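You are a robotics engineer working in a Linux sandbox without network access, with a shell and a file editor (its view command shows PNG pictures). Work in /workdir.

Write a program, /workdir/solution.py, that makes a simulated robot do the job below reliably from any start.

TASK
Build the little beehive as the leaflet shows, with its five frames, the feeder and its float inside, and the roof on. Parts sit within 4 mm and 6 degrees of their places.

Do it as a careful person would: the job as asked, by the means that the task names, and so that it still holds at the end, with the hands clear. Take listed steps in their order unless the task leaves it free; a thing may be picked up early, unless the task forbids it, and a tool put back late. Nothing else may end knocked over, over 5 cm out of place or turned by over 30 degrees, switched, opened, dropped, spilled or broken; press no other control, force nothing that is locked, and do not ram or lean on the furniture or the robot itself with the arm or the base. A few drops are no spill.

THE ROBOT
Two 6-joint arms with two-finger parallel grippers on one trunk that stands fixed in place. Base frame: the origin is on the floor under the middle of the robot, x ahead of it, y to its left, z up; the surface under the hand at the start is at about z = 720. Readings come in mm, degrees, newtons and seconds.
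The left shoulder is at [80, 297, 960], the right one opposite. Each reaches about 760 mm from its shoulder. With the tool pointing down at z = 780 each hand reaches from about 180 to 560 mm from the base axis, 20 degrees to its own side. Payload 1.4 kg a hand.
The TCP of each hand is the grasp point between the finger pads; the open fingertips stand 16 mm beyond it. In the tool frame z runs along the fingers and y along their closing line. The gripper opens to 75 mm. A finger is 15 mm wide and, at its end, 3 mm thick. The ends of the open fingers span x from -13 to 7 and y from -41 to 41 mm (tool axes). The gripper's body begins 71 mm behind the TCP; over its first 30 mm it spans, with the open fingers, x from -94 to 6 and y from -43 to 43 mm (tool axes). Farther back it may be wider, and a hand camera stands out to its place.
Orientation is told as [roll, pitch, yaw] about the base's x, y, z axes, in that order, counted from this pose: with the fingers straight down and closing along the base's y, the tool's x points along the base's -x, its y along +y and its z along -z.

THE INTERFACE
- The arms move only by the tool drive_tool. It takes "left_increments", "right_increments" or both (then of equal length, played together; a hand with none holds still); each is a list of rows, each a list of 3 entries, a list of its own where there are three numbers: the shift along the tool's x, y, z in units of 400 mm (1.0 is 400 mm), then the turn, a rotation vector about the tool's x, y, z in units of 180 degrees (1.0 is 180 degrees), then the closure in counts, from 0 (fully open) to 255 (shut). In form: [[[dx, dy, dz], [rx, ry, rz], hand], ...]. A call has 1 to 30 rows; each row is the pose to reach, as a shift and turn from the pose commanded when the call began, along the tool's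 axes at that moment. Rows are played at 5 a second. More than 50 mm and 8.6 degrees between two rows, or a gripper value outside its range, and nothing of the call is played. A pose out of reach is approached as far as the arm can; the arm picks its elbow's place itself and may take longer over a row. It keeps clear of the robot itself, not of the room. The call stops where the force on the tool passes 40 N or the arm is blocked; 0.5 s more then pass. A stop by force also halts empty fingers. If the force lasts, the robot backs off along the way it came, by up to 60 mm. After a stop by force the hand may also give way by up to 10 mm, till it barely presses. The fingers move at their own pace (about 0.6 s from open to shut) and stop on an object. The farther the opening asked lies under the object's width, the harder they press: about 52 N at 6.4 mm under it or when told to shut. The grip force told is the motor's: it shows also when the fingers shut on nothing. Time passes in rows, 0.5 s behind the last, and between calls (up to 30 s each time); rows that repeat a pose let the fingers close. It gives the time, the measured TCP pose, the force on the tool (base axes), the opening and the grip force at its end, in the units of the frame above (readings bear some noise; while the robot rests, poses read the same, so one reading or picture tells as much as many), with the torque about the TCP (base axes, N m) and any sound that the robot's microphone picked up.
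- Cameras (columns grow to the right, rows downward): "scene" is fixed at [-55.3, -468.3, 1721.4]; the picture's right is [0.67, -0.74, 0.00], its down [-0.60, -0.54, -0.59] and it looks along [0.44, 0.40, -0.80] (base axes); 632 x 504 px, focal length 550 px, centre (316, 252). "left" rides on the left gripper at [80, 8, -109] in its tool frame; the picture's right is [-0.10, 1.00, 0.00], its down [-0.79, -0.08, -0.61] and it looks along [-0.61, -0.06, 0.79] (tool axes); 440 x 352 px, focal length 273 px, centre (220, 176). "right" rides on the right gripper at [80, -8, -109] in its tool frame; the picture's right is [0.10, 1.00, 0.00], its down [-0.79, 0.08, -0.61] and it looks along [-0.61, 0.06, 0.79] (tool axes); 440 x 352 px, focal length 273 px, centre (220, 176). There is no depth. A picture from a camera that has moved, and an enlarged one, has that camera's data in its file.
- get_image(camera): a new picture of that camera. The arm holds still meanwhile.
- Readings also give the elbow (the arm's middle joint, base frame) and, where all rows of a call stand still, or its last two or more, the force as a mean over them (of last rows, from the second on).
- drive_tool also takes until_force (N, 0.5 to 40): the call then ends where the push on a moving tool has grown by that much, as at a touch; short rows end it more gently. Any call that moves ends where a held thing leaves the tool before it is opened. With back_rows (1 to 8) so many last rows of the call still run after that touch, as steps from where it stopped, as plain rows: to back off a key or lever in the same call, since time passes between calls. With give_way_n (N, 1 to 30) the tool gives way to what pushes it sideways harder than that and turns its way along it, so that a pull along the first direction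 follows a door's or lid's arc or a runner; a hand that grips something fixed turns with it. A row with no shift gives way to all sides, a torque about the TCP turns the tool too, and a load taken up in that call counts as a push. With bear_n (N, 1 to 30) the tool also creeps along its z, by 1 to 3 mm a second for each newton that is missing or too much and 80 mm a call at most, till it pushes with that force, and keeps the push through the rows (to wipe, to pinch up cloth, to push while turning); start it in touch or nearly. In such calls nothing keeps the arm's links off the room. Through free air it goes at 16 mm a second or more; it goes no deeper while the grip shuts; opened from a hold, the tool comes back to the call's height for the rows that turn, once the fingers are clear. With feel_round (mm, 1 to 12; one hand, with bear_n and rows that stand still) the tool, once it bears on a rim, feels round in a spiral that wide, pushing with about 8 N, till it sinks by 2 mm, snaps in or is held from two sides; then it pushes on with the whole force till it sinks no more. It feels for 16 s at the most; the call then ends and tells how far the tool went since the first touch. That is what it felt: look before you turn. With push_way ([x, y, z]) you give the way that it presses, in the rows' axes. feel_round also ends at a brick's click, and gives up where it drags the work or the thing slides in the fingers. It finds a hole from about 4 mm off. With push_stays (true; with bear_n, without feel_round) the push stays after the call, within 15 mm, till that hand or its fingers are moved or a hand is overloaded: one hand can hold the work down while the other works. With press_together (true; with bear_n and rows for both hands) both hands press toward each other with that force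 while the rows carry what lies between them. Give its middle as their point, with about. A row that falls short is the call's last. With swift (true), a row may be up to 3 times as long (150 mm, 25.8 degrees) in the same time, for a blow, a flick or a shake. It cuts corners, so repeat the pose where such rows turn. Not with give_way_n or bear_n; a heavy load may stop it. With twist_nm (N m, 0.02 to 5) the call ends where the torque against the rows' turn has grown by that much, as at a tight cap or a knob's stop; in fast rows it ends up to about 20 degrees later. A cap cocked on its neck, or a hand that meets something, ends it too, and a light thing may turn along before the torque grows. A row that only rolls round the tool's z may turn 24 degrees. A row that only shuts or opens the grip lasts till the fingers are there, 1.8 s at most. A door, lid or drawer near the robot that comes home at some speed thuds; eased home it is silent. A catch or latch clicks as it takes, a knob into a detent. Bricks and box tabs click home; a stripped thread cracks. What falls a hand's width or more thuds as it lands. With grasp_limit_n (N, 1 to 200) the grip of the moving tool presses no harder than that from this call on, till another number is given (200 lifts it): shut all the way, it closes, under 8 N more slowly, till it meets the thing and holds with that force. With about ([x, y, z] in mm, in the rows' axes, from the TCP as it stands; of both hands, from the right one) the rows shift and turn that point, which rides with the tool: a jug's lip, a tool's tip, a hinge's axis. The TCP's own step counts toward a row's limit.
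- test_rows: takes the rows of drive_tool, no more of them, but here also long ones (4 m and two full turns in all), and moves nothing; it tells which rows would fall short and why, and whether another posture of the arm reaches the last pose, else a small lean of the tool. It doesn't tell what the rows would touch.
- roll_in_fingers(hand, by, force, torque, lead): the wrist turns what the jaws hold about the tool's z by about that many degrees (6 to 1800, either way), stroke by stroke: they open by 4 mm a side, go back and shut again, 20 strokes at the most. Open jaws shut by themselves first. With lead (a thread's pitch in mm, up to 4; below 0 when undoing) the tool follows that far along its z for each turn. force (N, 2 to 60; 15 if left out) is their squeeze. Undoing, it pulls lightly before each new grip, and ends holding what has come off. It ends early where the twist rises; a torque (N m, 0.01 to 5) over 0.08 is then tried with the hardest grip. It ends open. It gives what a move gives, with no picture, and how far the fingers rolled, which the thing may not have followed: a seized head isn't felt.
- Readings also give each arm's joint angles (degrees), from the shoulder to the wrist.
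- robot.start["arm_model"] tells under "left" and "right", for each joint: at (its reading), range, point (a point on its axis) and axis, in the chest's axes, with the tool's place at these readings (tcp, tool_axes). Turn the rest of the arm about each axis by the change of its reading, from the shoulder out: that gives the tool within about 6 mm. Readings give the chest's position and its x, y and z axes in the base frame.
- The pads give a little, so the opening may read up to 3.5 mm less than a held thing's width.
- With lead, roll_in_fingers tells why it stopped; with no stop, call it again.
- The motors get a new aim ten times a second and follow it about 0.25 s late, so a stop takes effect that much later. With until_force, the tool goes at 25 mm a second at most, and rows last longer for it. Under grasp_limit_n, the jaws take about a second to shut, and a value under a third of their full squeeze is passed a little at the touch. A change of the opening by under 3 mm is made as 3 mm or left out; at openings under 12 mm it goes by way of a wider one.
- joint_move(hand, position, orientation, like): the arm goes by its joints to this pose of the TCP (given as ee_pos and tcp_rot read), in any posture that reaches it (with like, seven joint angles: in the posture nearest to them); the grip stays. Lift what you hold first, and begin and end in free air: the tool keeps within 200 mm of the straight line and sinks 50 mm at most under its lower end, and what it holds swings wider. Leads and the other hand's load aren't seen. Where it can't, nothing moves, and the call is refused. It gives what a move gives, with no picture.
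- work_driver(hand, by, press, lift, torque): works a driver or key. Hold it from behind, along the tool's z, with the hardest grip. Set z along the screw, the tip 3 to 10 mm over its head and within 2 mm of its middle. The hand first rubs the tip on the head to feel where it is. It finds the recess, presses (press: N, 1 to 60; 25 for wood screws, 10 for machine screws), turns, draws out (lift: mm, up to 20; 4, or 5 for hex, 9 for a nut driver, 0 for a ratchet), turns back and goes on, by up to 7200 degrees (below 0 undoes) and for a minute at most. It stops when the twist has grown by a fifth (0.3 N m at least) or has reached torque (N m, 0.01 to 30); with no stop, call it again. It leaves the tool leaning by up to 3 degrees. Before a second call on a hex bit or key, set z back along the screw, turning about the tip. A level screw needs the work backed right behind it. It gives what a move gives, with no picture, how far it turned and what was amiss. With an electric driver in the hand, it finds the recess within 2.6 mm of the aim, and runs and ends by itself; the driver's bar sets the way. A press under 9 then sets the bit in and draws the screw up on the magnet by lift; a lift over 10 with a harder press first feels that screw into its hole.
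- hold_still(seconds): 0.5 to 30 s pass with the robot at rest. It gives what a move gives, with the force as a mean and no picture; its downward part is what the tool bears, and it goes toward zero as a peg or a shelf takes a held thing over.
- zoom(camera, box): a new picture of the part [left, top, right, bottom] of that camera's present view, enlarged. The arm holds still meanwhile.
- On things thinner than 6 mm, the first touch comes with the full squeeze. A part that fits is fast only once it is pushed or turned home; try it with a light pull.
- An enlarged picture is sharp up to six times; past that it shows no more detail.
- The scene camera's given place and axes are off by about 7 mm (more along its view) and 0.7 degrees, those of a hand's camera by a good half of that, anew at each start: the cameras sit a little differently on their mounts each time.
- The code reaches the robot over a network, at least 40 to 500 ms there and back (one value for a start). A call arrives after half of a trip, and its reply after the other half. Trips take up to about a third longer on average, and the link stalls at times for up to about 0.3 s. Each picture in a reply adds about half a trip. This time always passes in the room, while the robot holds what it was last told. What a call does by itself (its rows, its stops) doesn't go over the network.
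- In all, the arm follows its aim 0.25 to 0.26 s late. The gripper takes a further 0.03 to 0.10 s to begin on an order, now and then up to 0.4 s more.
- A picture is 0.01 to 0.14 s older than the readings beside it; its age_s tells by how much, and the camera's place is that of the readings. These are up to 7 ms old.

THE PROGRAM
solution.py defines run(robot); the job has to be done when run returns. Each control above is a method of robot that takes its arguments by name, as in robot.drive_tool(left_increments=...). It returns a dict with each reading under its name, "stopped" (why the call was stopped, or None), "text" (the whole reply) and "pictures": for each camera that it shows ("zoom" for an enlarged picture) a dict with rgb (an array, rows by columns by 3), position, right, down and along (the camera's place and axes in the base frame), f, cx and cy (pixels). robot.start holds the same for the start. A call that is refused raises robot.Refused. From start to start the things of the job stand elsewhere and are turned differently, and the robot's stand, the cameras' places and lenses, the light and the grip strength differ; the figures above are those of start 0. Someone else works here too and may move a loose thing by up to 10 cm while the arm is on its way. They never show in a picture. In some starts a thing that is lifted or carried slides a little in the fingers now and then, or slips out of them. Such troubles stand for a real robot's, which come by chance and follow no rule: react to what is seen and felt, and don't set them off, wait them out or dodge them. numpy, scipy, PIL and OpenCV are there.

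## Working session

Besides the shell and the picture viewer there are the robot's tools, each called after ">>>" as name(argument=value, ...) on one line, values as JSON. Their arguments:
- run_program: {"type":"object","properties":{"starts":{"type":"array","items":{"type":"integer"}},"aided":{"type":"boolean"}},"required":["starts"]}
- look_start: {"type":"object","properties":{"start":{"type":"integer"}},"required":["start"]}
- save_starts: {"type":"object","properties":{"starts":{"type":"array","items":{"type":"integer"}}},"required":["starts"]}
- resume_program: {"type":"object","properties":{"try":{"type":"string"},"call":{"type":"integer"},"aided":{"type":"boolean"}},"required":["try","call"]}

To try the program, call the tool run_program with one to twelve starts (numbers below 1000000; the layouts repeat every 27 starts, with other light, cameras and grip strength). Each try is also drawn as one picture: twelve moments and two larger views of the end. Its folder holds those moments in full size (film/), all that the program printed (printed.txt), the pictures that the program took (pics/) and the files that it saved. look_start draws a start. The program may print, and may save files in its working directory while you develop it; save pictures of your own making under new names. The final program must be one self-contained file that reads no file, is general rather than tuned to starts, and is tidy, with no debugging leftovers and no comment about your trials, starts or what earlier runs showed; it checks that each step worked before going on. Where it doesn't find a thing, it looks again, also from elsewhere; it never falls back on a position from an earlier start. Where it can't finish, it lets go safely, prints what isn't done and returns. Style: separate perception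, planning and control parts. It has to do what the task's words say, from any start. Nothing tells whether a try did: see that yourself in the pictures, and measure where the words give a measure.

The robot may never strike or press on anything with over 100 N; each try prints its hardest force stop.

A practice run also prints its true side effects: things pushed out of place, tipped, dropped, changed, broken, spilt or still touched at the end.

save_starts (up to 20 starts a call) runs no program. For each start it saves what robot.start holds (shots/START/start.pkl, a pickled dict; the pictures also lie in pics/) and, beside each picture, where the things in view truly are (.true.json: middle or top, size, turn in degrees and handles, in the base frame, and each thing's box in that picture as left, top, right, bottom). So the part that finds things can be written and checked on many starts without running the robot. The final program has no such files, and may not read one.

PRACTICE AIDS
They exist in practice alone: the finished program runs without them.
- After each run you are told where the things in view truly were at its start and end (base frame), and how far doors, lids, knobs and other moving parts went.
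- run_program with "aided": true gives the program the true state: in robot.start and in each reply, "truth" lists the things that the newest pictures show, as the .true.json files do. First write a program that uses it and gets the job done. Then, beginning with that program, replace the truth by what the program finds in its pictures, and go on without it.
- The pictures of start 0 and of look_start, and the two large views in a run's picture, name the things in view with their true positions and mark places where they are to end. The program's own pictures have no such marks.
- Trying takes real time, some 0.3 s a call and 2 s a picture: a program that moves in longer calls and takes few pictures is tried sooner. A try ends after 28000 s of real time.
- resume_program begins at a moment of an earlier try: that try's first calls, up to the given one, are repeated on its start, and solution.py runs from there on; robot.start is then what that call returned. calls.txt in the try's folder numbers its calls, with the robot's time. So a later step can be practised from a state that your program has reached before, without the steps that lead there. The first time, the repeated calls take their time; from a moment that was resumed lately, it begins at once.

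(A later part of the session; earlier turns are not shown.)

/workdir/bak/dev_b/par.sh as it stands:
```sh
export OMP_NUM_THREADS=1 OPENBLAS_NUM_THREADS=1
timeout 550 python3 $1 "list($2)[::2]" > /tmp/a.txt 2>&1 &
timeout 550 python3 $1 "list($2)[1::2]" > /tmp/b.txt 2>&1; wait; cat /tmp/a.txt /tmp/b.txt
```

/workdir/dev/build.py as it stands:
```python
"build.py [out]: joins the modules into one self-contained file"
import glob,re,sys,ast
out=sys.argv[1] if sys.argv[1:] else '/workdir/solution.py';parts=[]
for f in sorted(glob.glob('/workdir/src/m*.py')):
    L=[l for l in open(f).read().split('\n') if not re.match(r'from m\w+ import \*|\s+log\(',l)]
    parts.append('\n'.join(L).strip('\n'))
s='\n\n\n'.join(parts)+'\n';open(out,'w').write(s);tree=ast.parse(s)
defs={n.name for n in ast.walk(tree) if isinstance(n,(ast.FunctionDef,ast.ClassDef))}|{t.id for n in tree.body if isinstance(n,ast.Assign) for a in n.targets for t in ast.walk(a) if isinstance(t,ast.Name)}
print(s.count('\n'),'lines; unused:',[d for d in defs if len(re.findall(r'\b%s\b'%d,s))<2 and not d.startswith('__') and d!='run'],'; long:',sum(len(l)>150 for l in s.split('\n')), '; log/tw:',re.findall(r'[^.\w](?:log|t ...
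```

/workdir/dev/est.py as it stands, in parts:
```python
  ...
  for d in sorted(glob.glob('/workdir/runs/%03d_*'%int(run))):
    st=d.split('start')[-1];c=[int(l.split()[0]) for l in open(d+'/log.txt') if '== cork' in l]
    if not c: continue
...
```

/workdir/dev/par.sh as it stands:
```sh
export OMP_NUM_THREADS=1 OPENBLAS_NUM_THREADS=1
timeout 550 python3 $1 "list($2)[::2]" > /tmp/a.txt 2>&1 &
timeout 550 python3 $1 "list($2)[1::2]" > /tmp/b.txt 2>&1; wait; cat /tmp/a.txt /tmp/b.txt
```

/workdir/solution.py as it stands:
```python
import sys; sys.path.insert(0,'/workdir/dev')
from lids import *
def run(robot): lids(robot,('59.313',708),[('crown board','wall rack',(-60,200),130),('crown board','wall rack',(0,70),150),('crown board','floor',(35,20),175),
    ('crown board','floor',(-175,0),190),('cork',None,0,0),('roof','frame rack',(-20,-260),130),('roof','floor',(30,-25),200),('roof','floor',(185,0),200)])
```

View /workdir/runs/063_start313/film.png

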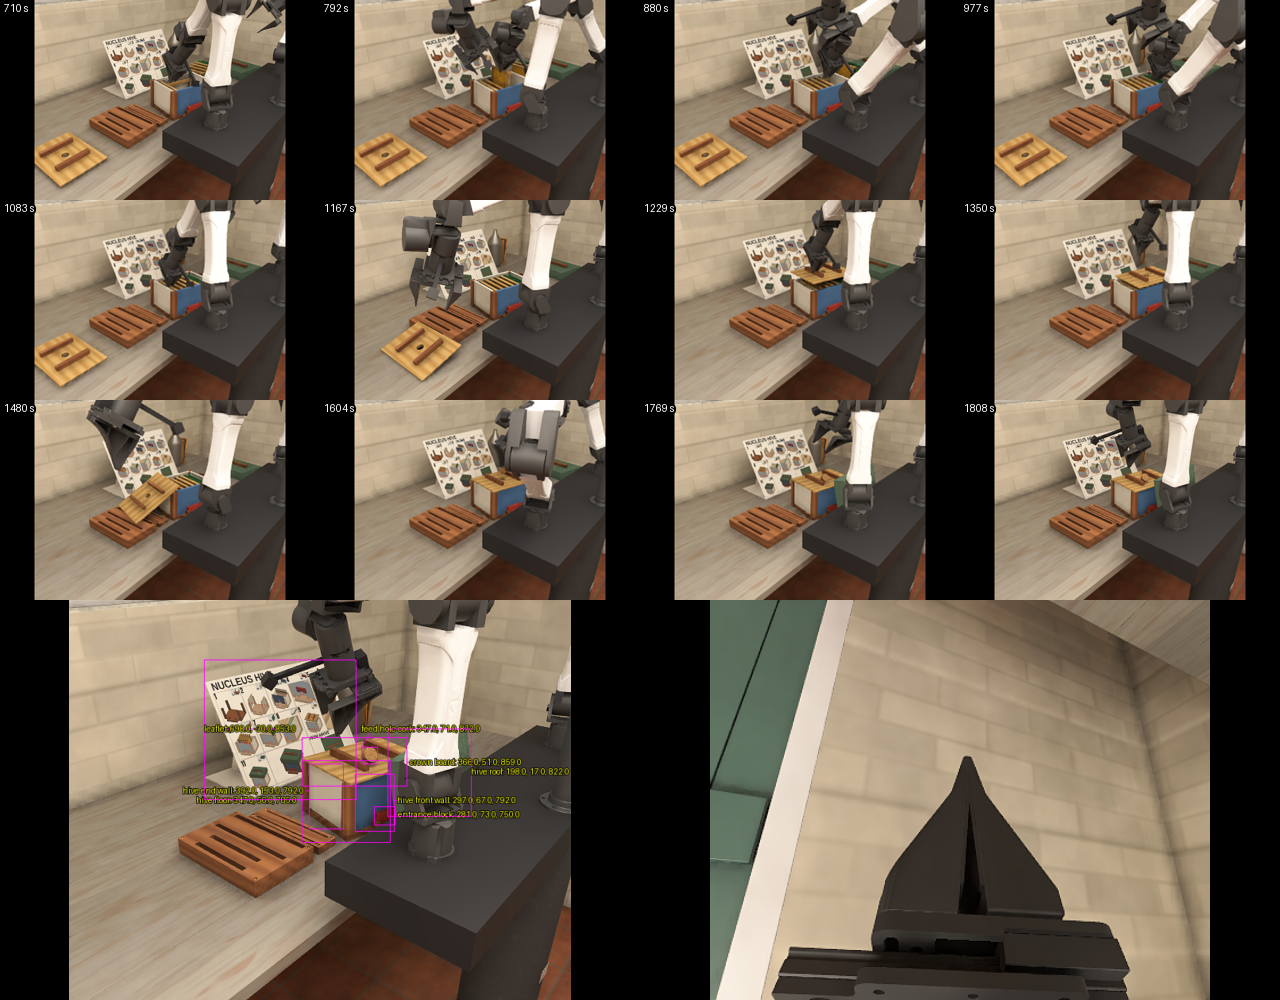

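```bash
cd /workdir; grep -h "slipped" runs/0[3-6]*/printed.txt | sed 's/^[0-9]* //' | sort | uniq -c | sort -rn; ls -d runs/0[3-6]* | wc -l; for f in $(grep -l "slipped" runs/0[2-6]*/log.txt); do echo "$f: $(grep -B1 -A2 'PRINT.*slipped' $f | grep -v '^--' | cut -c1-60 | grep -v choose | tr '\n' '|' | cut -c1-230)"; done | sed 's#runs/##; s#/log.txt##' | tail -50
```

```text
      6 the runner 2 has slipped out of the fingers
      6 the crown board has slipped out of the fingers
      5 the runner 1 has slipped out of the fingers
      4 the roof has slipped out of the fingers
      4 the feeder has slipped out of the fingers
      3 the back wall has slipped out of the fingers
      2 the frame 5 has slipped out of the fingers
      2 the frame 4 has slipped out of the fingers
      2 the frame 3 has slipped out of the fingers
      2 the frame 1 has slipped out of the fingers
      2 the end wall 1 has slipped out of the fingers
      2 the cork has slipped out of the fingers
      1 the front wall has slipped out of the fingers
      1 the end wall 2 has slipped out of the fingers
183
024_start10: 
024_start12: 
027_start10: 267 !! stopped in row 3 (left hand): the held thing left the|267 PRINT the front wall has slipped out of the fingers|271 NOTE refound front wall wall rack -15.8 53.6 22.5 -0.2 8|697 !! stopped in row 6 (right hand): the held thing
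028_start12: 326 !! stopped in row 9 (left hand): the held thing left the|326 PRINT the runner 2 has slipped out of the fingers|330 NOTE refound runner 2 runner rack 1.0 33.1 6.2 -0.6 -1.2|
028_start27: 216 !! stopped in row 9 (left hand): the held thing left the|216 PRINT the back wall has slipped out of the fingers|220 NOTE refound back wall wall rack 1.0 -0.1 8.1 -0.2 0.0 -|779 !! stopped in row 3 (right hand): the held thing 
028_start29: 639 !! stopped in row 10 (right hand): the held thing left t|639 PRINT the float has slipped out of the fingers|705 !! stopped in row 4 (left hand): the held thing left the|705 PRINT the crown board has slipped out of the fingers|
028_start34: 356 !! stopped in row 9 (left hand): the held thing left the|356 PRINT the runner 2 has slipped out of the fingers|360 NOTE refound runner 2 runner rack -0.0 32.8 8.1 -7.5 -0.|644 !! stopped in row 5 (right hand): the held thing l
028_start6: 313 !! stopped in row 9 (left hand): the held thing left the|313 PRINT the runner 1 has slipped out of the fingers|317 NOTE refound runner 1 runner rack 6.6 -0.0 10.4 -0.4 -4.|
031_start54: 494 !! stopped in row 9 (left hand): the held thing left the|494 PRINT the frame 4 has slipped out of the fingers|498 NOTE refound frame 4 frame rack -13.8 -120.2 13.0 -0.1 5|
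031_start58: 649 !! stopped in row 4 (left hand): the held thing left the|649 PRINT the crown board has slipped out of the fingers|653 NOTE refound crown board None 457.2 723.9 719.9 -0.0 -0.|
031_start60: 596 !! stopped in row 4 (right hand): the held thing left th|596 PRINT the feeder has slipped out of the fingers|597 !!  ['head pan, tilt: [5.7, 65.5]']|
034_start83: 132 !! stopped in row 9 (left hand): the held thing left the|132 PRINT the end wall 2 has slipped out of the fingers|136 NOTE refound end wall 2 wall rack -0.7 127.5 7.9 -0.2 0.|333 !! stopped in row 9 (left hand): the held thing 
034_start93: 642 !! stopped in row 4 (left hand): the held thing left the|642 PRINT the crown board has slipped out of the fingers|645 NOTE refound crown board None 342.5 698.3 720.0 -0.0 -0.|
041_start108: 390 !! stopped in row 9 (left hand): the held thing left the|390 PRINT the runner 2 has slipped out of the fingers|394 NOTE refound runner 2 runner rack 0.5 32.9 7.2 -0.1 -0.2|
041_start119: 392 !! stopped in row 9 (left hand): the held thing left the|392 PRINT the runner 2 has slipped out of the fingers|396 NOTE refound runner 2 runner rack 0.2 33.2 7.4 0.4 0.0 0|806 !! stopped in row 5 (right hand): the held thing l
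044_start141: 207 !! stopped in row 9 (left hand): the held thing left the|207 PRINT the back wall has slipped out of the fingers|211 NOTE refound back wall wall rack 0.9 0.1 8.1 -0.1 0.0 0.|
046_start167: 80 !! stopped in row 7 (right hand): the held thing left the|80 PRINT the cork has slipped out of the fingers|
046_start173: 416 reach frame 3 -0.9 0.1 -0.7 0.0 -0.3 0.3|418 PRINT the frame 3 has slipped out of the fingers|419 !! stopped in row 1 (right hand): the held thing left th|
046_start175: 319 !! stopped in row 9 (left hand): the held thing left the|319 PRINT the runner 1 has slipped out of the fingers|323 NOTE refound runner 1 runner rack 0.0 0.5 7.3 0.4 0.4 0.|362 !! stopped in row 9 (left hand): the held thing le
047_start167: 80 !! stopped in row 7 (right hand): the held thing left the|80 PRINT the cork has slipped out of the fingers|83 rest cork 17.0 17.0 24.0 0.76 0.88/8 477.9 -93.9 720.0 -0|83 rest cork 12.0 17.0 34.0 0.70 0.86/9 471.4 -89.3 720.0 -
050_start168: 530 !! stopped in row 9 (left hand): the held thing left the|530 PRINT the frame 5 has slipped out of the fingers|534 NOTE refound frame 5 frame rack -0.8 -160.8 7.7 -0.1 -0.|
050_start218: 340 !! stopped in row 9 (left hand): the held thing left the|340 PRINT the runner 1 has slipped out of the fingers|344 NOTE refound runner 1 runner rack 0.0 0.4 7.8 -0.6 -0.0 |
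051_start224: 434 !! stopped in row 6 (left hand): the held thing left the|434 PRINT the runner 2 has slipped out of the fingers|438 NOTE refound runner 2 runner rack 0.4 35.1 16.1 7.8 -0.3|
052_start225: 661 !! stopped in row 9 (left hand): the held thing left the|661 PRINT the crown board has slipped out of the fingers|665 NOTE refound crown board None 410.1 709.8 720.0 -0.0 0.0|759 !! stopped in row 9 (right hand): the held thin
055_start45: 209 !! stopped in row 9 (left hand): the held thing left the|209 PRINT the back wall has slipped out of the fingers|213 NOTE refound back wall wall rack -0.5 0.9 8.2 2.2 -0.1 -|221 !! stopped in row 9 (left hand): the held thing l
059_start314: 329 !! stopped in row 9 (left hand): the held thing left the|329 PRINT the runner 1 has slipped out of the fingers|333 NOTE refound runner 1 False runner rack 3.0 0.2 14.5 7.9|491 !! stopped in row 4 (right hand): the held thing l
059_start315: 604 !! stopped in row 9 (right hand): the held thing left th|604 PRINT the feeder has slipped out of the fingers|608 NOTE refound feeder False frame rack 0.6 -200.5 7.7 -0.3|
059_start317: 361 !! stopped in row 9 (left hand): the held thing left the|361 PRINT the runner 1 has slipped out of the fingers|365 NOTE refound runner 1 False runner rack -0.1 -0.4 7.8 -8|
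```

```bash
cd /workdir/dev; export OMP_NUM_THREADS=1; cat chk.py; python3 chk.py 62; (timeout 550 bash par.sh fake.py "range(20,28)" 2>&1 | cut -c1-200 | tail -12)
```

```text
"chk.py RUN [starts]: for each unaided try: the open hive before the crown board, the cork before the roof, the end"
import sys,glob,cv2,numpy as np
def feats(p):
    h=cv2.cvtColor(cv2.resize(cv2.imread(p),(110,88)),cv2.COLOR_BGR2HSV).astype(int);H,S,V=h[...,0],h[...,1],h[...,2]
    return ((H>=15)&(H<=25)&(S>95)&(V>110)).mean(),((H>45)&(H<80)&(S>70)&(V>40)).mean(),((H>100)&(H<120)&(S>100)).mean()
rows=[]
for d in sorted(glob.glob('/workdir/runs/%03d_*'%int(sys.argv[1])),key=lambda d:int(d.split('start')[-1])):
    st=d.split('start')[-1]
    if sys.argv[2:] and st not in sys.argv[2:]: continue
    P=sorted(glob.glob(d+'/pics/*.png'),key=lambda p:int(p.split('/')[-1].split('_')[0]))[-150:];F=np.array([feats(p) for p in P])
    board=[k for k in range(len(P)) if F[k,0]>.33 and F[k,1]<.06 and 'zoom' not in P[k]]
    b=board[-1] if board else len(P)-1
    first=next((k for k in board if k>b-75),b)
    a=max((k for k in range(max(0,first-14),first)),key=lambda k:min(F[k,1],.1)*3+min(F[k,0],.2)+.002*k,default=0)
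    tiles=[]
    for p in (P[a],P[b],sorted(glob.glob(d+'/film/*.png'))[-1]):
        t=cv2.resize(cv2.imread(p),(320,256),interpolation=cv2.INTER_AREA);cv2.putText(t,st+' '+p.split('/')[-1][:-4],(3,14),0,.5,(255,255,255),2);cv2.putText(t,st+' '+p.split('/')[-1][:-4],(3,14),0,.5,(0,0,200),1);tiles.append(t)
    rows.append(np.hstack(tiles))
if len(rows)%2: rows.append(rows[0]*0)
cv2.imwrite('/workdir/v/a.png',np.vstack([np.hstack(rows[k:k+2]) for k in range(0,len(rows),2)]))
20 ok 525,220 58s 346 
22 ok 475,220 56s 327 
24 ok 375,220 42s 332 
26 ok 525,270 50s 353 
21 ok 375,320 50s 347 
23 ok 375,320 36s 317 end wal[site 11 [ 327  121 -165]] {('END', 'roof', 'install', 'take', 'take'): -6}
25 ok 425,170 42s 345 
27 ok 375,320 49s 337 
```

View /workdir/v/a.png

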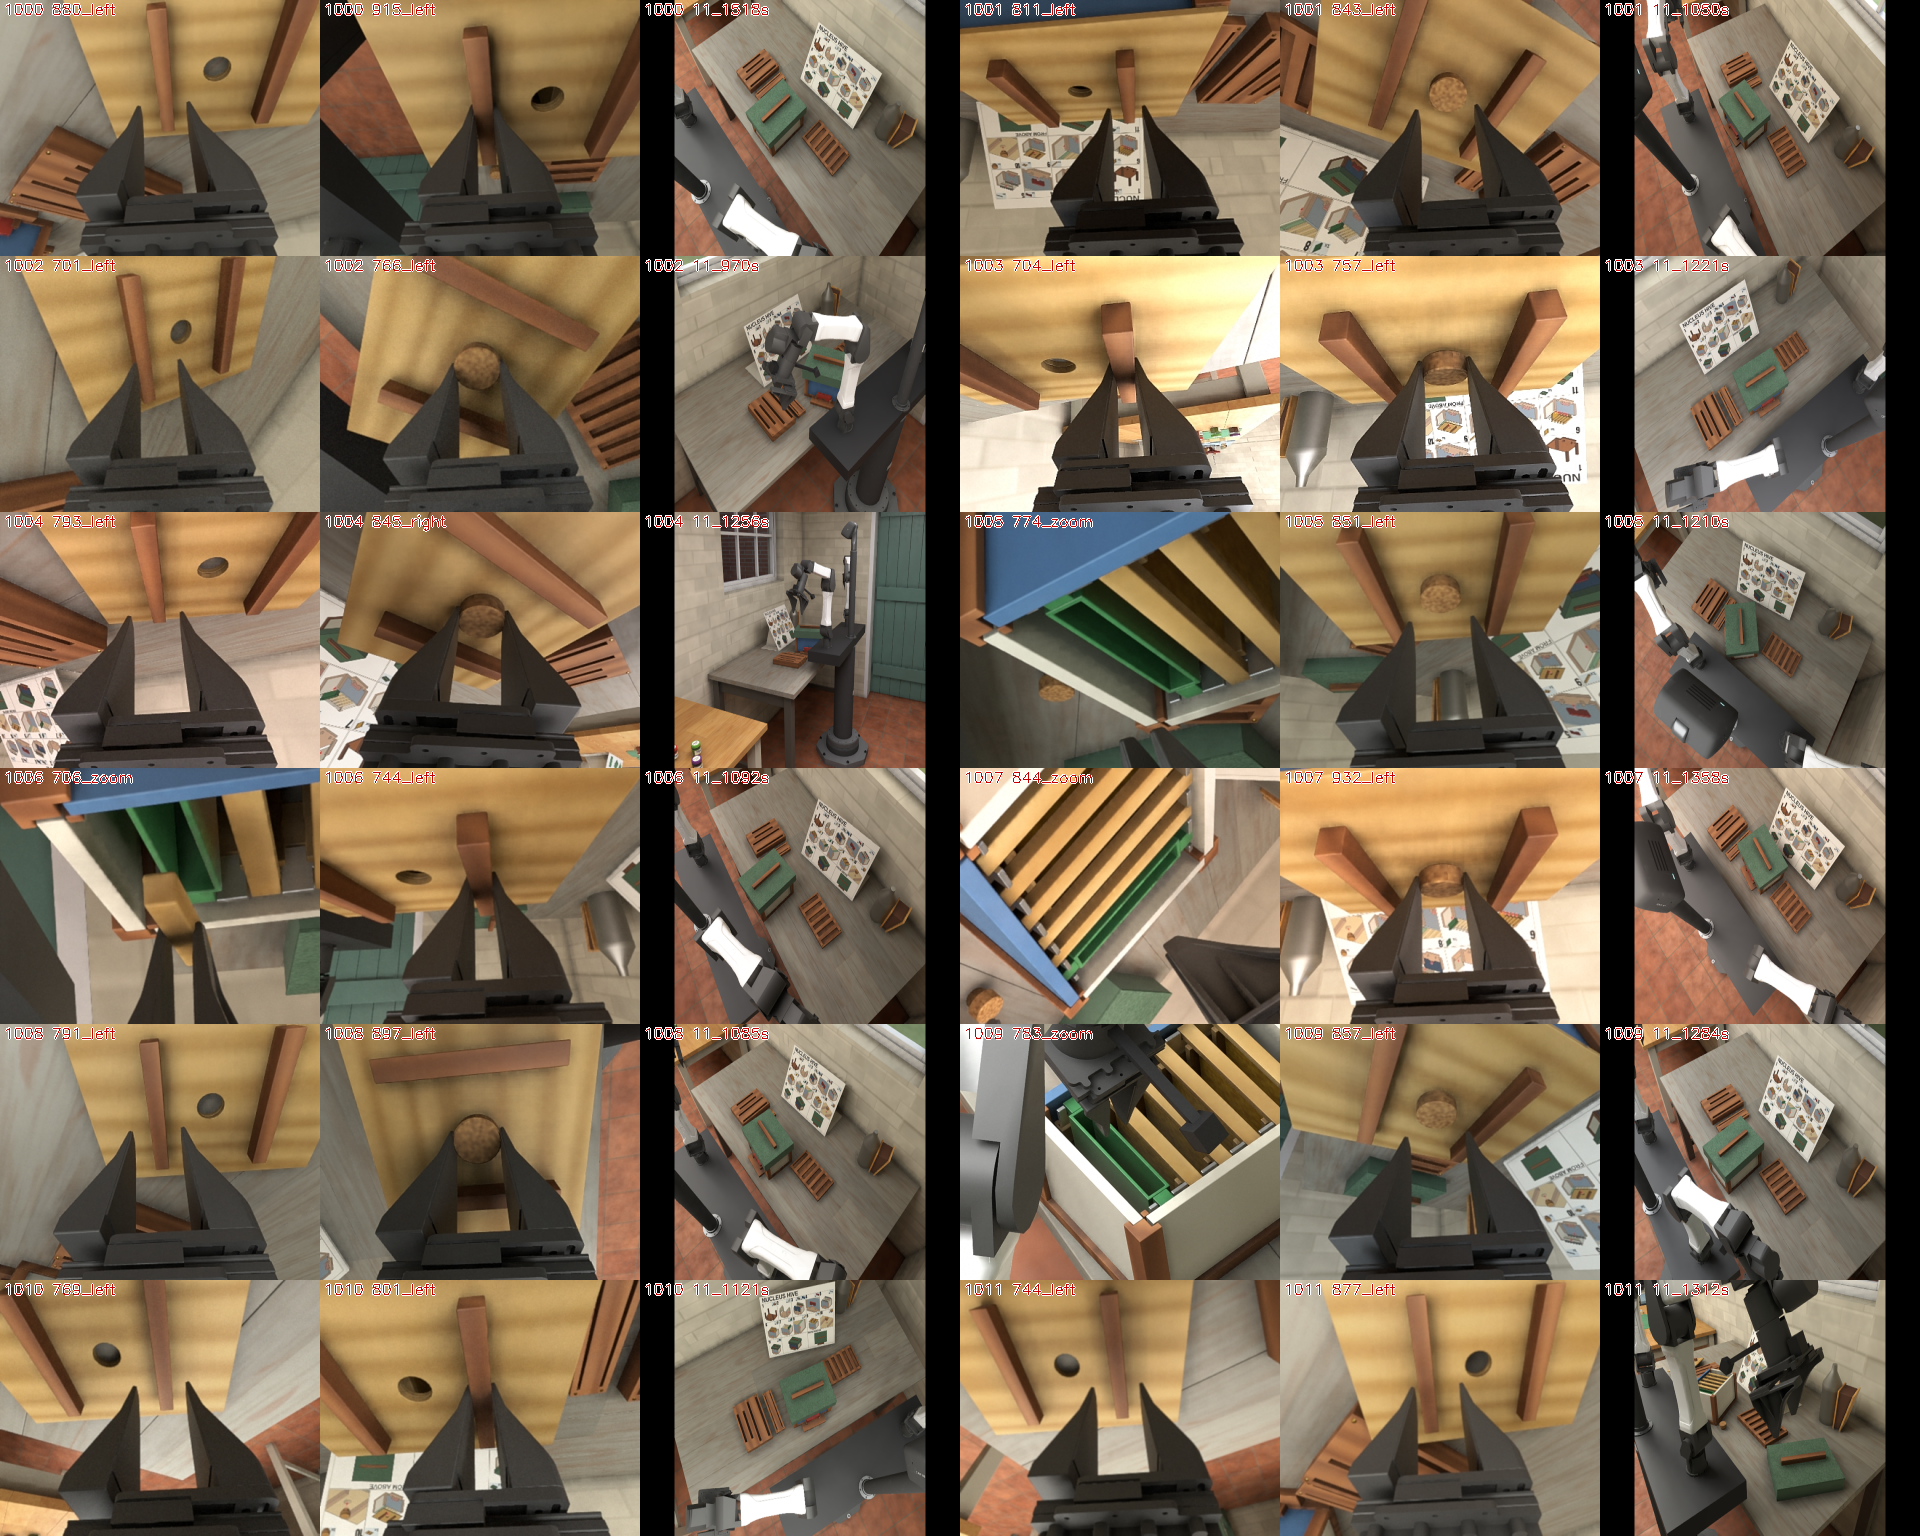

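```bash
cd /workdir; cp -r src bak/src_s; python3 dev/build.py; cp solution.py bak/built_064.py
```

```text
3235 lines; unused: [] ; long: 0 ; log/tw: []
```

>>> run_program(starts=[1012,1013,1014,1015,1016,1017,1018,1019,1020,1021,1022,1023])

```text
start 1012: the program ran to its end; ended at 1191 s after 832 calls; force stops 0; side effects: none; picture: runs/064_start1012/film.png
truly, at the start (base frame, mm): hive floor middle [353.0, 139.0, 785.0], turned -88.0 degrees; hive end wall middle [375.0, 530.0, 785.0], turned -90.0 degrees; hive end wall middle [375.0, 493.0, 785.0], turned -90.0 degrees; hive front wall middle [375.0, 449.0, 785.0], turned 0.0 degrees; hive back wall middle [375.0, 396.0, 785.0], turned 0.0 degrees; notched runner middle [375.0, 353.0, 743.0], turned 0.0 degrees; notched runner middle [375.0, 320.0, 743.0], turned 0.0 degrees; comb frame middle [405.0, -22.0, 774.0], turned -90.0 degrees; comb frame middle [405.0, -62.0, 774.0], turned -90.0 degrees; comb frame middle [405.0, -102.0, 774.0], turned -90.0 degrees; comb frame middle [405.0, -142.0, 774.0], turned -90.0 degrees; comb frame middle [405.0, -182.0, 774.0], turned -90.0 degrees; syrup feeder middle [405.0, -222.0, 774.0], turned -90.0 degrees; feeder float middle [262.0, -97.0, 726.0], turned -138.0 degrees; entrance block middle [205.0, 145.0, 735.0], turned 99.0 degrees; crown board middle [331.0, 718.0, 734.0], turned 96.0 degrees
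truly, at the end (base frame, mm): hive floor middle [374.0, 142.0, 785.0], turned -97.0 degrees; hive front wall middle [325.0, 149.0, 792.0], turned 83.0 degrees; comb frame middle [395.0, 154.0, 795.0], turned -99.0 degrees; entrance block middle [307.0, 151.0, 750.0], turned -97.0 degrees; crown board middle [394.0, 140.0, 859.0], turned 83.0 degrees; hive roof middle [394.0, 141.0, 867.0], turned -97.0 degrees
the cork has been moved
the hive is built; mm from their places: end wall 1: 1.2, end wall 2: 0.4, back wall: 0.4, front wall: 1.1, entrance block: 1.5, runner 1: 0.5, runner 2: 2.1, frame 1: 2.4, frame 2: 1.6, frame 3: 1.3, frame 4: 1.9, frame 5: 0.6, feeder: 0.9, float: 1.6, crown board: 0.9, cork: 1.9, roof: 1.7

start 1013: the program ran to its end; ended at 1396 s after 878 calls; force stops 0; side effects: none; picture: runs/064_start1013/film.png
truly, at the start (base frame, mm): hive floor middle [460.0, 90.0, 785.0], turned -179.0 degrees; hive end wall middle [425.0, 480.0, 785.0], turned -90.0 degrees; hive end wall middle [425.0, 443.0, 785.0], turned -90.0 degrees; hive front wall middle [425.0, 399.0, 785.0], turned 0.0 degrees; hive back wall middle [425.0, 346.0, 785.0], turned 0.0 degrees; notched runner middle [425.0, 303.0, 743.0], turned 0.0 degrees; notched runner middle [425.0, 270.0, 743.0], turned 0.0 degrees; comb frame middle [455.0, -72.0, 774.0], turned -90.0 degrees; comb frame middle [455.0, -112.0, 774.0], turned -90.0 degrees; comb frame middle [455.0, -152.0, 774.0], turned -90.0 degrees; comb frame middle [455.0, -192.0, 774.0], turned -90.0 degrees; comb frame middle [455.0, -232.0, 774.0], turned -90.0 degrees; syrup feeder middle [455.0, -272.0, 774.0], turned -90.0 degrees; feeder float middle [255.0, -231.0, 726.0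], turned -132.0 degrees; entrance block middle [241.0, 257.0, 735.0], turned -162.0 degrees; crown board middle [426.0, 672.0, 734.0], turned -127.0 degrees
truly, at the end (base frame, mm): hive floor middle [315.0, 119.0, 785.0], turned -150.0 degrees; hive end wall middle [234.0, 47.0, 792.0], turned -150.0 degrees; comb frame middle [311.0, 95.0, 794.0], turned 31.0 degrees; crown board middle [324.0, 102.0, 859.0], turned 30.0 degrees; feed hole cork middle [324.0, 103.0, 858.0], turned 19.0 degrees; hive roof middle [325.0, 102.0, 867.0], turned -150.0 degrees
the roof has slipped out of the fingers
the hive is built; mm from their places: end wall 1: 1.4, end wall 2: 1.0, back wall: 1.0, front wall: 0.4, entrance block: 1.5, runner 1: 0.9, runner 2: 0.2, frame 1: 2.2, frame 2: 1.8, frame 3: 0.7, frame 4: 1.1, frame 5: 1.0, feeder: 0.6, float: 1.6, crown board: 0.8, cork: 1.2, roof: 0.9

start 1014: the program ran to its end; ended at 1015 s after 766 calls; force stops 0; side effects: none; picture: runs/064_start1014/film.png
truly, at the start (base frame, mm): hive floor middle [291.0, 123.0, 785.0], turned -93.0 degrees; hive end wall middle [425.0, 480.0, 785.0], turned -90.0 degrees; hive end wall middle [425.0, 443.0, 785.0], turned -90.0 degrees; hive front wall middle [425.0, 399.0, 785.0], turned 0.0 degrees; hive back wall middle [425.0, 346.0, 785.0], turned 0.0 degrees; notched runner middle [425.0, 303.0, 743.0], turned 0.0 degrees; notched runner middle [425.0, 270.0, 743.0], turned 0.0 degrees; comb frame middle [455.0, -72.0, 774.0], turned -90.0 degrees; comb frame middle [455.0, -112.0, 774.0], turned -90.0 degrees; comb frame middle [455.0, -152.0, 774.0], turned -90.0 degrees; comb frame middle [455.0, -192.0, 774.0], turned -90.0 degrees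; comb frame middle [455.0, -232.0, 774.0], turned -90.0 degrees; syrup feeder middle [455.0, -272.0, 774.0], turned -90.0 degrees; feeder float middle [327.0, -195.0, 726.0], turned 170.0 degrees; entrance block middle [245.0, 452.0, 735.0], turned -68.0 degrees; crown board middle [362.0, 660.0, 734.0], turned 105.0 degrees
truly, at the end (base frame, mm): hive floor middle [346.0, 110.0, 785.0], turned -152.0 degrees; hive end wall middle [262.0, 43.0, 792.0], turned -152.0 degrees; hive back wall middle [388.0, 32.0, 792.0], turned -152.0 degrees; comb frame middle [369.0, 101.0, 794.0], turned 27.0 degrees; crown board middle [356.0, 93.0, 859.0], turned 28.0 degrees; feed hole cork middle [356.0, 94.0, 858.0], turned 73.0 degrees; hive roof middle [356.0, 93.0, 867.0], turned 28.0 degrees
the float has been moved
the hive is built; mm from their places: end wall 1: 1.1, end wall 2: 0.9, back wall: 0.9, front wall: 0.7, entrance block: 1.4, runner 1: 1.3, runner 2: 0.6, frame 1: 2.0, frame 2: 2.2, frame 3: 2.2, frame 4: 2.4, frame 5: 2.4, feeder: 1.5, float: 1.8, crown board: 0.7, cork: 1.7, roof: 1.3

start 1015: the program ran to its end; ended at 1010 s after 818 calls; force stops 0; side effects: none; picture: runs/064_start1015/film.png
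truly, at the start (base frame, mm): hive floor middle [389.0, 43.0, 785.0], turned -95.0 degrees; hive end wall middle [425.0, 430.0, 785.0], turned -90.0 degrees; hive end wall middle [425.0, 393.0, 785.0], turned -90.0 degrees; hive front wall middle [425.0, 349.0, 785.0], turned 0.0 degrees; hive back wall middle [425.0, 296.0, 785.0], turned 0.0 degrees; notched runner middle [425.0, 253.0, 743.0], turned 0.0 degrees; notched runner middle [425.0, 220.0, 743.0], turned 0.0 degrees; comb frame middle [455.0, -122.0, 774.0], turned -90.0 degrees; comb frame middle [455.0, -162.0, 774.0], turned -90.0 degrees; comb frame middle [455.0, -202.0, 774.0], turned -90.0 degrees; comb frame middle [455.0, -242.0, 774.0], turned -90.0 degrees; comb frame middle [455.0, -282.0, 774.0], turned -90.0 degrees; syrup feeder middle [455.0, -322.0, 774.0], turned -90.0 degrees; feeder float middle [256.0, -248.0, 726.0], turned -3.0 degrees; entrance block middle [250.0, 226.0, 735.0], turned -117.0 degrees; crown board middle [437.0, 612.0, 734.0], turned 0.0 degrees
truly, at the end (base frame, mm): hive floor middle [322.0, 22.0, 785.0], turned 103.0 degrees; hive end wall middle [329.0, -85.0, 792.0], turned -77.0 degrees; hive back wall middle [236.0, 2.0, 792.0], turned 103.0 degrees; comb frame middle [308.0, 3.0, 794.0], turned -77.0 degrees; crown board middle [305.0, 17.0, 859.0], turned -77.0 degrees; hive roof middle [305.0, 18.0, 867.0], turned -77.0 degrees
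the hive is built; mm from their places: end wall 1: 1.8, end wall 2: 1.8, back wall: 0.3, front wall: 0.5, entrance block: 1.4, runner 1: 0.6, runner 2: 0.4, frame 1: 1.2, frame 2: 0.6, frame 3: 0.7, frame 4: 0.5, frame 5: 0.6, feeder: 1.0, float: 1.7, crown board: 1.1, cork: 1.4, roof: 1.0

start 1016: the program ran to its end; ended at 1096 s after 869 calls; force stops 0; side effects: none; picture: runs/064_start1016/film.png
truly, at the start (base frame, mm): hive floor middle [434.0, 8.0, 785.0], turned -90.0 degrees; hive end wall middle [425.0, 380.0, 785.0], turned -90.0 degrees; hive end wall middle [425.0, 343.0, 785.0], turned -90.0 degrees; hive front wall middle [425.0, 299.0, 785.0], turned 0.0 degrees; hive back wall middle [425.0, 246.0, 785.0], turned 0.0 degrees; notched runner middle [425.0, 203.0, 743.0], turned 0.0 degrees; notched runner middle [425.0, 170.0, 743.0], turned 0.0 degrees; comb frame middle [455.0, -172.0, 774.0], turned -90.0 degrees; comb frame middle [455.0, -212.0, 774.0], turned -90.0 degrees; comb frame middle [455.0, -252.0, 774.0], turned -90.0 degrees; comb frame middle [455.0, -292.0, 774.0], turned -90.0 degrees; comb frame middle [455.0, -332.0, 774.0], turned -90.0 degrees; syrup feeder middle [455.0, -372.0, 774.0], turned -90.0 degrees; entrance block middle [245.0, 167.0, 735.0], turned 132.0 degrees; crown board middle [290.0, 530.0, 734.0], turned 96.0 degrees; feed hole cork middle [258.0, -167.0, 732.0], turned -107.0 degrees
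truly, at the end (base frame, mm): hive floor middle [391.0, -13.0, 785.0], turned -70.0 degrees; hive end wall middle [374.0, 94.0, 792.0], turned -70.0 degrees; hive front wall middle [343.0, -29.0, 792.0], turned 110.0 degrees; entrance block middle [326.0, -37.0, 750.0], turned 110.0 degrees; crown board middle [408.0, -7.0, 859.0], turned 110.0 degrees; feed hole cork middle [408.0, -8.0, 858.0], turned -89.0 degrees; hive roof middle [409.0, -7.0, 867.0], turned 110.0 degrees
the crown board has been moved
the roof has slipped out of the fingers
the hive is built; mm from their places: end wall 1: 0.8, end wall 2: 1.8, back wall: 1.1, front wall: 1.5, entrance block: 0.2, runner 1: 1.2, runner 2: 2.4, frame 1: 2.0, frame 2: 0.7, frame 3: 1.8, frame 4: 1.3, frame 5: 1.6, feeder: 1.2, float: 1.6, crown board: 1.0, cork: 1.9, roof: 1.0

start 1017: the program ran to its end; ended at 1081 s after 867 calls; force stops 0; side effects: none; picture: runs/064_start1017/film.png
truly, at the start (base frame, mm): hive floor middle [398.0, 156.0, 785.0], turned -1.0 degrees; hive end wall middle [475.0, 530.0, 785.0], turned -90.0 degrees; hive end wall middle [475.0, 493.0, 785.0], turned -90.0 degrees; hive front wall middle [475.0, 449.0, 785.0], turned 0.0 degrees; hive back wall middle [475.0, 396.0, 785.0], turned 0.0 degrees; notched runner middle [475.0, 353.0, 743.0], turned 0.0 degrees; notched runner middle [475.0, 320.0, 743.0], turned 0.0 degrees; comb frame middle [505.0, -22.0, 774.0], turned -90.0 degrees; comb frame middle [505.0, -62.0, 774.0], turned -90.0 degrees; comb frame middle [505.0, -102.0, 774.0], turned -90.0 degrees; comb frame middle [505.0, -142.0, 774.0], turned -90.0 degrees; comb frame middle [505.0, -182.0, 774.0], turned -90.0 degrees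; syrup feeder middle [505.0, -222.0, 774.0], turned -90.0 degrees; feeder float middle [301.0, -84.0, 726.0], turned -32.0 degrees; entrance block middle [550.0, 560.0, 735.0], turned 4.0 degrees; crown board middle [502.0, 694.0, 734.0], turned 168.0 degrees
truly, at the end (base frame, mm): hive floor middle [344.0, 158.0, 785.0], turned -150.0 degrees; hive front wall middle [319.0, 201.0, 792.0], turned 30.0 degrees; entrance block middle [310.0, 217.0, 750.0], turned 30.0 degrees; crown board middle [353.0, 141.0, 859.0], turned 30.0 degrees; feed hole cork middle [353.0, 142.0, 858.0], turned 107.0 degrees; hive roof middle [353.0, 142.0, 867.0], turned 30.0 degrees
the hive is built; mm from their places: end wall 1: 0.3, end wall 2: 1.0, back wall: 1.3, front wall: 0.6, entrance block: 0.9, runner 1: 1.8, runner 2: 0.3, frame 1: 2.6, frame 2: 1.5, frame 3: 1.4, frame 4: 0.8, frame 5: 1.6, feeder: 1.3, float: 2.1, crown board: 0.5, cork: 0.8, roof: 0.5

start 1018: the program ran to its end; ended at 1113 s after 768 calls; force stops 0; side effects: none; picture: runs/064_start1018/film.png
truly, at the start (base frame, mm): hive floor middle [301.0, 172.0, 785.0], turned 81.0 degrees; hive end wall middle [425.0, 530.0, 785.0], turned -90.0 degrees; hive end wall middle [425.0, 493.0, 785.0], turned -90.0 degrees; hive front wall middle [425.0, 449.0, 785.0], turned 0.0 degrees; hive back wall middle [425.0, 396.0, 785.0], turned 0.0 degrees; notched runner middle [425.0, 353.0, 743.0], turned 0.0 degrees; notched runner middle [425.0, 320.0, 743.0], turned 0.0 degrees; comb frame middle [455.0, -22.0, 774.0], turned -90.0 degrees; comb frame middle [455.0, -62.0, 774.0], turned -90.0 degrees; comb frame middle [455.0, -102.0, 774.0], turned -90.0 degrees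; comb frame middle [455.0, -142.0, 774.0], turned -90.0 degrees; comb frame middle [455.0, -182.0, 774.0], turned -90.0 degrees; syrup feeder middle [455.0, -222.0, 774.0], turned -90.0 degrees; feeder float middle [249.0, -238.0, 726.0], turned -6.0 degrees; entrance block middle [249.0, 469.0, 735.0], turned 24.0 degrees; crown board middle [323.0, 701.0, 734.0], turned -102.0 degrees
truly, at the end (base frame, mm): hive floor middle [329.0, 149.0, 785.0], turned -160.0 degrees; hive front wall middle [313.0, 196.0, 792.0], turned 20.0 degrees; entrance block middle [306.0, 213.0, 750.0], turned 20.0 degrees; crown board middle [337.0, 132.0, 859.0], turned -159.0 degrees; feed hole cork middle [338.0, 132.0, 858.0], turned 116.0 degrees; hive roof middle [337.0, 133.0, 867.0], turned 20.0 degrees
the floor has been moved
the hive is built; mm from their places: end wall 1: 0.4, end wall 2: 0.3, back wall: 1.5, front wall: 1.5, entrance block: 1.6, runner 1: 2.1, runner 2: 1.0, frame 1: 2.6, frame 2: 1.0, frame 3: 1.6, frame 4: 1.9, frame 5: 2.4, feeder: 1.1, float: 1.9, crown board: 1.5, cork: 2.3, roof: 2.0

start 1019: the program ran to its end; ended at 1065 s after 889 calls; force stops 0; side effects: none; picture: runs/064_start1019/film.png
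truly, at the start (base frame, mm): hive floor middle [489.0, 68.0, 785.0], turned -92.0 degrees; hive end wall middle [525.0, 430.0, 785.0], turned -90.0 degrees; hive end wall middle [525.0, 393.0, 785.0], turned -90.0 degrees; hive front wall middle [525.0, 349.0, 785.0], turned 0.0 degrees; hive back wall middle [525.0, 296.0, 785.0], turned 0.0 degrees; notched runner middle [525.0, 253.0, 743.0], turned 0.0 degrees; notched runner middle [525.0, 220.0, 743.0], turned 0.0 degrees; comb frame middle [555.0, -122.0, 774.0], turned -90.0 degrees; comb frame middle [555.0, -162.0, 774.0], turned -90.0 degrees; comb frame middle [555.0, -202.0, 774.0], turned -90.0 degrees; comb frame middle [555.0, -242.0, 774.0], turned -90.0 degrees; comb frame middle [555.0, -282.0, 774.0], turned -90.0 degrees; syrup feeder middle [555.0, -322.0, 774.0], turned -90.0 degrees; feeder float middle [415.0, -91.0, 726.0], turned -111.0 degrees; entrance block middle [336.0, 161.0, 735.0], turned 100.0 degrees; crown board middle [595.0, 600.0, 734.0], turned -19.0 degrees
truly, at the end (base frame, mm): hive floor middle [432.0, 26.0, 785.0], turned 177.0 degrees; hive end wall middle [325.0, 11.0, 792.0], turned 177.0 degrees; hive back wall middle [426.0, -62.0, 792.0], turned 177.0 degrees; comb frame middle [416.0, 9.0, 794.0], turned -4.0 degrees; crown board middle [431.0, 7.0, 859.0], turned 177.0 degrees; hive roof middle [430.0, 9.0, 867.0], turned 177.0 degrees
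the fingers didn't shut on the float
the hive is built; mm from their places: end wall 1: 1.6, end wall 2: 2.1, back wall: 0.9, front wall: 0.6, entrance block: 1.5, runner 1: 1.6, runner 2: 1.3, frame 1: 1.9, frame 2: 1.4, frame 3: 1.5, frame 4: 1.4, frame 5: 1.0, feeder: 0.7, float: 1.6, crown board: 0.7, cork: 0.6, roof: 2.0

start 1020: the program ran to its end; ended at 995 s after 829 calls; force stops 0; side effects: none; picture: runs/064_start1020/film.png
truly, at the start (base frame, mm): hive floor middle [459.0, 42.0, 785.0], turned -97.0 degrees; hive end wall middle [425.0, 430.0, 785.0], turned -90.0 degrees; hive end wall middle [425.0, 393.0, 785.0], turned -90.0 degrees; hive front wall middle [425.0, 349.0, 785.0], turned 0.0 degrees; hive back wall middle [425.0, 296.0, 785.0], turned 0.0 degrees; notched runner middle [425.0, 253.0, 743.0], turned 0.0 degrees; notched runner middle [425.0, 220.0, 743.0], turned 0.0 degrees; comb frame middle [455.0, -122.0, 774.0], turned -90.0 degrees; comb frame middle [455.0, -162.0, 774.0], turned -90.0 degrees; comb frame middle [455.0, -202.0, 774.0], turned -90.0 degrees; comb frame middle [455.0, -242.0, 774.0], turned -90.0 degrees; comb frame middle [455.0, -282.0, 774.0], turned -90.0 degrees; syrup feeder middle [455.0, -322.0, 774.0], turned -90.0 degrees; feeder float middle [275.0, -277.0, 726.0], turned 116.0 degrees; entrance block middle [269.0, 358.0, 735.0], turned 31.0 degrees; crown board middle [356.0, 620.0, 734.0], turned 133.0 degrees
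truly, at the end (base frame, mm): hive floor middle [335.0, 76.0, 785.0], turned -158.0 degrees; hive end wall middle [244.0, 19.0, 792.0], turned -158.0 degrees; comb frame middle [357.0, 64.0, 794.0], turned 22.0 degrees; crown board middle [343.0, 58.0, 859.0], turned 22.0 degrees; feed hole cork middle [343.0, 58.0, 858.0], turned -2.0 degrees; hive roof middle [343.0, 58.0, 867.0], turned 22.0 degrees
the hive is built; mm from their places: end wall 1: 0.6, end wall 2: 0.6, back wall: 0.4, front wall: 1.0, entrance block: 1.5, runner 1: 0.3, runner 2: 1.2, frame 1: 2.2, frame 2: 1.7, frame 3: 1.7, frame 4: 0.9, frame 5: 1.6, feeder: 1.0, float: 2.1, crown board: 0.9, cork: 1.3, roof: 0.9

start 1021: the program ran to its end; ended at 1011 s after 886 calls; force stops 0; side effects: none; picture: runs/064_start1021/film.png
truly, at the start (base frame, mm): hive floor middle [542.0, 47.0, 785.0], turned -88.0 degrees; hive end wall middle [525.0, 430.0, 785.0], turned -90.0 degrees; hive end wall middle [525.0, 393.0, 785.0], turned -90.0 degrees; hive front wall middle [525.0, 349.0, 785.0], turned 0.0 degrees; hive back wall middle [525.0, 296.0, 785.0], turned 0.0 degrees; notched runner middle [525.0, 253.0, 743.0], turned 0.0 degrees; notched runner middle [525.0, 220.0, 743.0], turned 0.0 degrees; comb frame middle [555.0, -122.0, 774.0], turned -90.0 degrees; comb frame middle [555.0, -162.0, 774.0], turned -90.0 degrees; comb frame middle [555.0, -202.0, 774.0], turned -90.0 degrees; comb frame middle [555.0, -242.0, 774.0], turned -90.0 degrees; comb frame middle [555.0, -282.0, 774.0], turned -90.0 degrees; syrup feeder middle [555.0, -322.0, 774.0], turned -90.0 degrees; feeder float middle [413.0, -210.0, 726.0], turned -64.0 degrees; entrance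 block middle [354.0, 468.0, 735.0], turned 53.0 degrees; crown board middle [551.0, 608.0, 734.0], turned 108.0 degrees
truly, at the end (base frame, mm): hive floor middle [392.0, 45.0, 785.0], turned -167.0 degrees; hive end wall middle [293.0, 1.0, 792.0], turned -167.0 degrees; hive back wall middle [410.0, -41.0, 792.0], turned -167.0 degrees; comb frame middle [411.0, 30.0, 794.0], turned 12.0 degrees; crown board middle [394.0, 27.0, 859.0], turned 13.0 degrees; feed hole cork middle [394.0, 27.0, 858.0], turned -44.0 degrees; hive roof middle [395.0, 27.0, 867.0], turned -168.0 degrees
the hive is built; mm from their places: end wall 1: 1.6, end wall 2: 1.2, back wall: 0.8, front wall: 0.9, entrance block: 1.7, runner 1: 1.2, runner 2: 0.7, frame 1: 1.6, frame 2: 0.8, frame 3: 1.3, frame 4: 1.6, frame 5: 1.8, feeder: 0.9, float: 1.8, crown board: 1.8, cork: 2.2, roof: 2.3

start 1022: the program ran to its end; ended at 1348 s after 903 calls; force stops 0; side effects: none; picture: runs/064_start1022/film.png
truly, at the start (base frame, mm): hive floor middle [440.0, 200.0, 785.0], turned 80.0 degrees; hive end wall middle [425.0, 580.0, 785.0], turned -90.0 degrees; hive end wall middle [425.0, 543.0, 785.0], turned -90.0 degrees; hive front wall middle [425.0, 499.0, 785.0], turned 0.0 degrees; hive back wall middle [425.0, 446.0, 785.0], turned 0.0 degrees; notched runner middle [425.0, 403.0, 743.0], turned 0.0 degrees; notched runner middle [425.0, 370.0, 743.0], turned 0.0 degrees; comb frame middle [455.0, 28.0, 774.0], turned -90.0 degrees; comb frame middle [455.0, -12.0, 774.0], turned -90.0 degrees; comb frame middle [455.0, -52.0, 774.0], turned -90.0 degrees; comb frame middle [455.0, -92.0, 774.0], turned -90.0 degrees; comb frame middle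 [455.0, -132.0, 774.0], turned -90.0 degrees; syrup feeder middle [455.0, -172.0, 774.0], turned -90.0 degrees; feeder float middle [307.0, -134.0, 726.0], turned -58.0 degrees; entrance block middle [242.0, 541.0, 735.0], turned -71.0 degrees; crown board middle [528.0, 809.0, 734.0], turned 179.0 degrees
truly, at the end (base frame, mm): hive floor middle [369.0, 178.0, 785.0], turned -90.0 degrees; hive end wall middle [390.0, 284.0, 792.0], turned -90.0 degrees; hive front wall middle [319.0, 178.0, 792.0], turned 90.0 degrees; entrance block middle [301.0, 178.0, 750.0], turned 90.0 degrees; crown board middle [388.0, 178.0, 859.0], turned 90.0 degrees; feed hole cork middle [389.0, 178.0, 858.0], turned -76.0 degrees; hive roof middle [389.0, 179.0, 867.0], turned 90.0 degrees
the floor has been moved
the roof has slipped out of the fingers
the hive is built; mm from their places: end wall 1: 1.6, end wall 2: 1.4, back wall: 0.9, front wall: 0.5, entrance block: 1.1, runner 1: 1.6, runner 2: 1.1, frame 1: 1.2, frame 2: 0.9, frame 3: 0.6, frame 4: 1.3, frame 5: 0.8, feeder: 0.6, float: 1.8, crown board: 0.4, cork: 0.5, roof: 1.5

start 1023: the program ran to its end; ended at 917 s after 748 calls; force stops 0; side effects: none; picture: runs/064_start1023/film.png
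truly, at the start (base frame, mm): hive floor middle [430.0, 50.0, 785.0], turned 86.0 degrees; hive end wall middle [425.0, 430.0, 785.0], turned -90.0 degrees; hive end wall middle [425.0, 393.0, 785.0], turned -90.0 degrees; hive front wall middle [425.0, 349.0, 785.0], turned 0.0 degrees; hive back wall middle [425.0, 296.0, 785.0], turned 0.0 degrees; notched runner middle [425.0, 253.0, 743.0], turned 0.0 degrees; notched runner middle [425.0, 220.0, 743.0], turned 0.0 degrees; comb frame middle [455.0, -122.0, 774.0], turned -90.0 degrees; comb frame middle [455.0, -162.0, 774.0], turned -90.0 degrees; comb frame middle [455.0, -202.0, 774.0], turned -90.0 degrees; comb frame middle [455.0, -242.0, 774.0], turned -90.0 degrees; comb frame middle [455.0, -282.0, 774.0], turned -90.0 degrees; syrup feeder middle [455.0, -322.0, 774.0], turned -90.0 degrees; feeder float middle [249.0, -6.0, 726.0], turned -1.0 degrees; entrance block middle [264.0, 158.0, 735.0], turned 41.0 degrees; crown board middle [517.0, 612.0, 734.0], turned 166.0 degrees
truly, at the end (base frame, mm): hive floor middle [336.0, 20.0, 785.0], turned -174.0 degrees; comb frame middle [324.0, 0.0, 794.0], turned 5.0 degrees; crown board middle [338.0, 0.0, 859.0], turned 6.0 degrees; hive roof middle [338.0, 1.0, 867.0], turned -174.0 degrees
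the hive is built; mm from their places: end wall 1: 0.9, end wall 2: 0.4, back wall: 0.7, front wall: 1.9, entrance block: 0.8, runner 1: 0.6, runner 2: 1.8, frame 1: 1.9, frame 2: 1.2, frame 3: 1.6, frame 4: 0.9, frame 5: 1.4, feeder: 1.1, float: 1.6, crown board: 0.8, cork: 1.3, roof: 0.5
```

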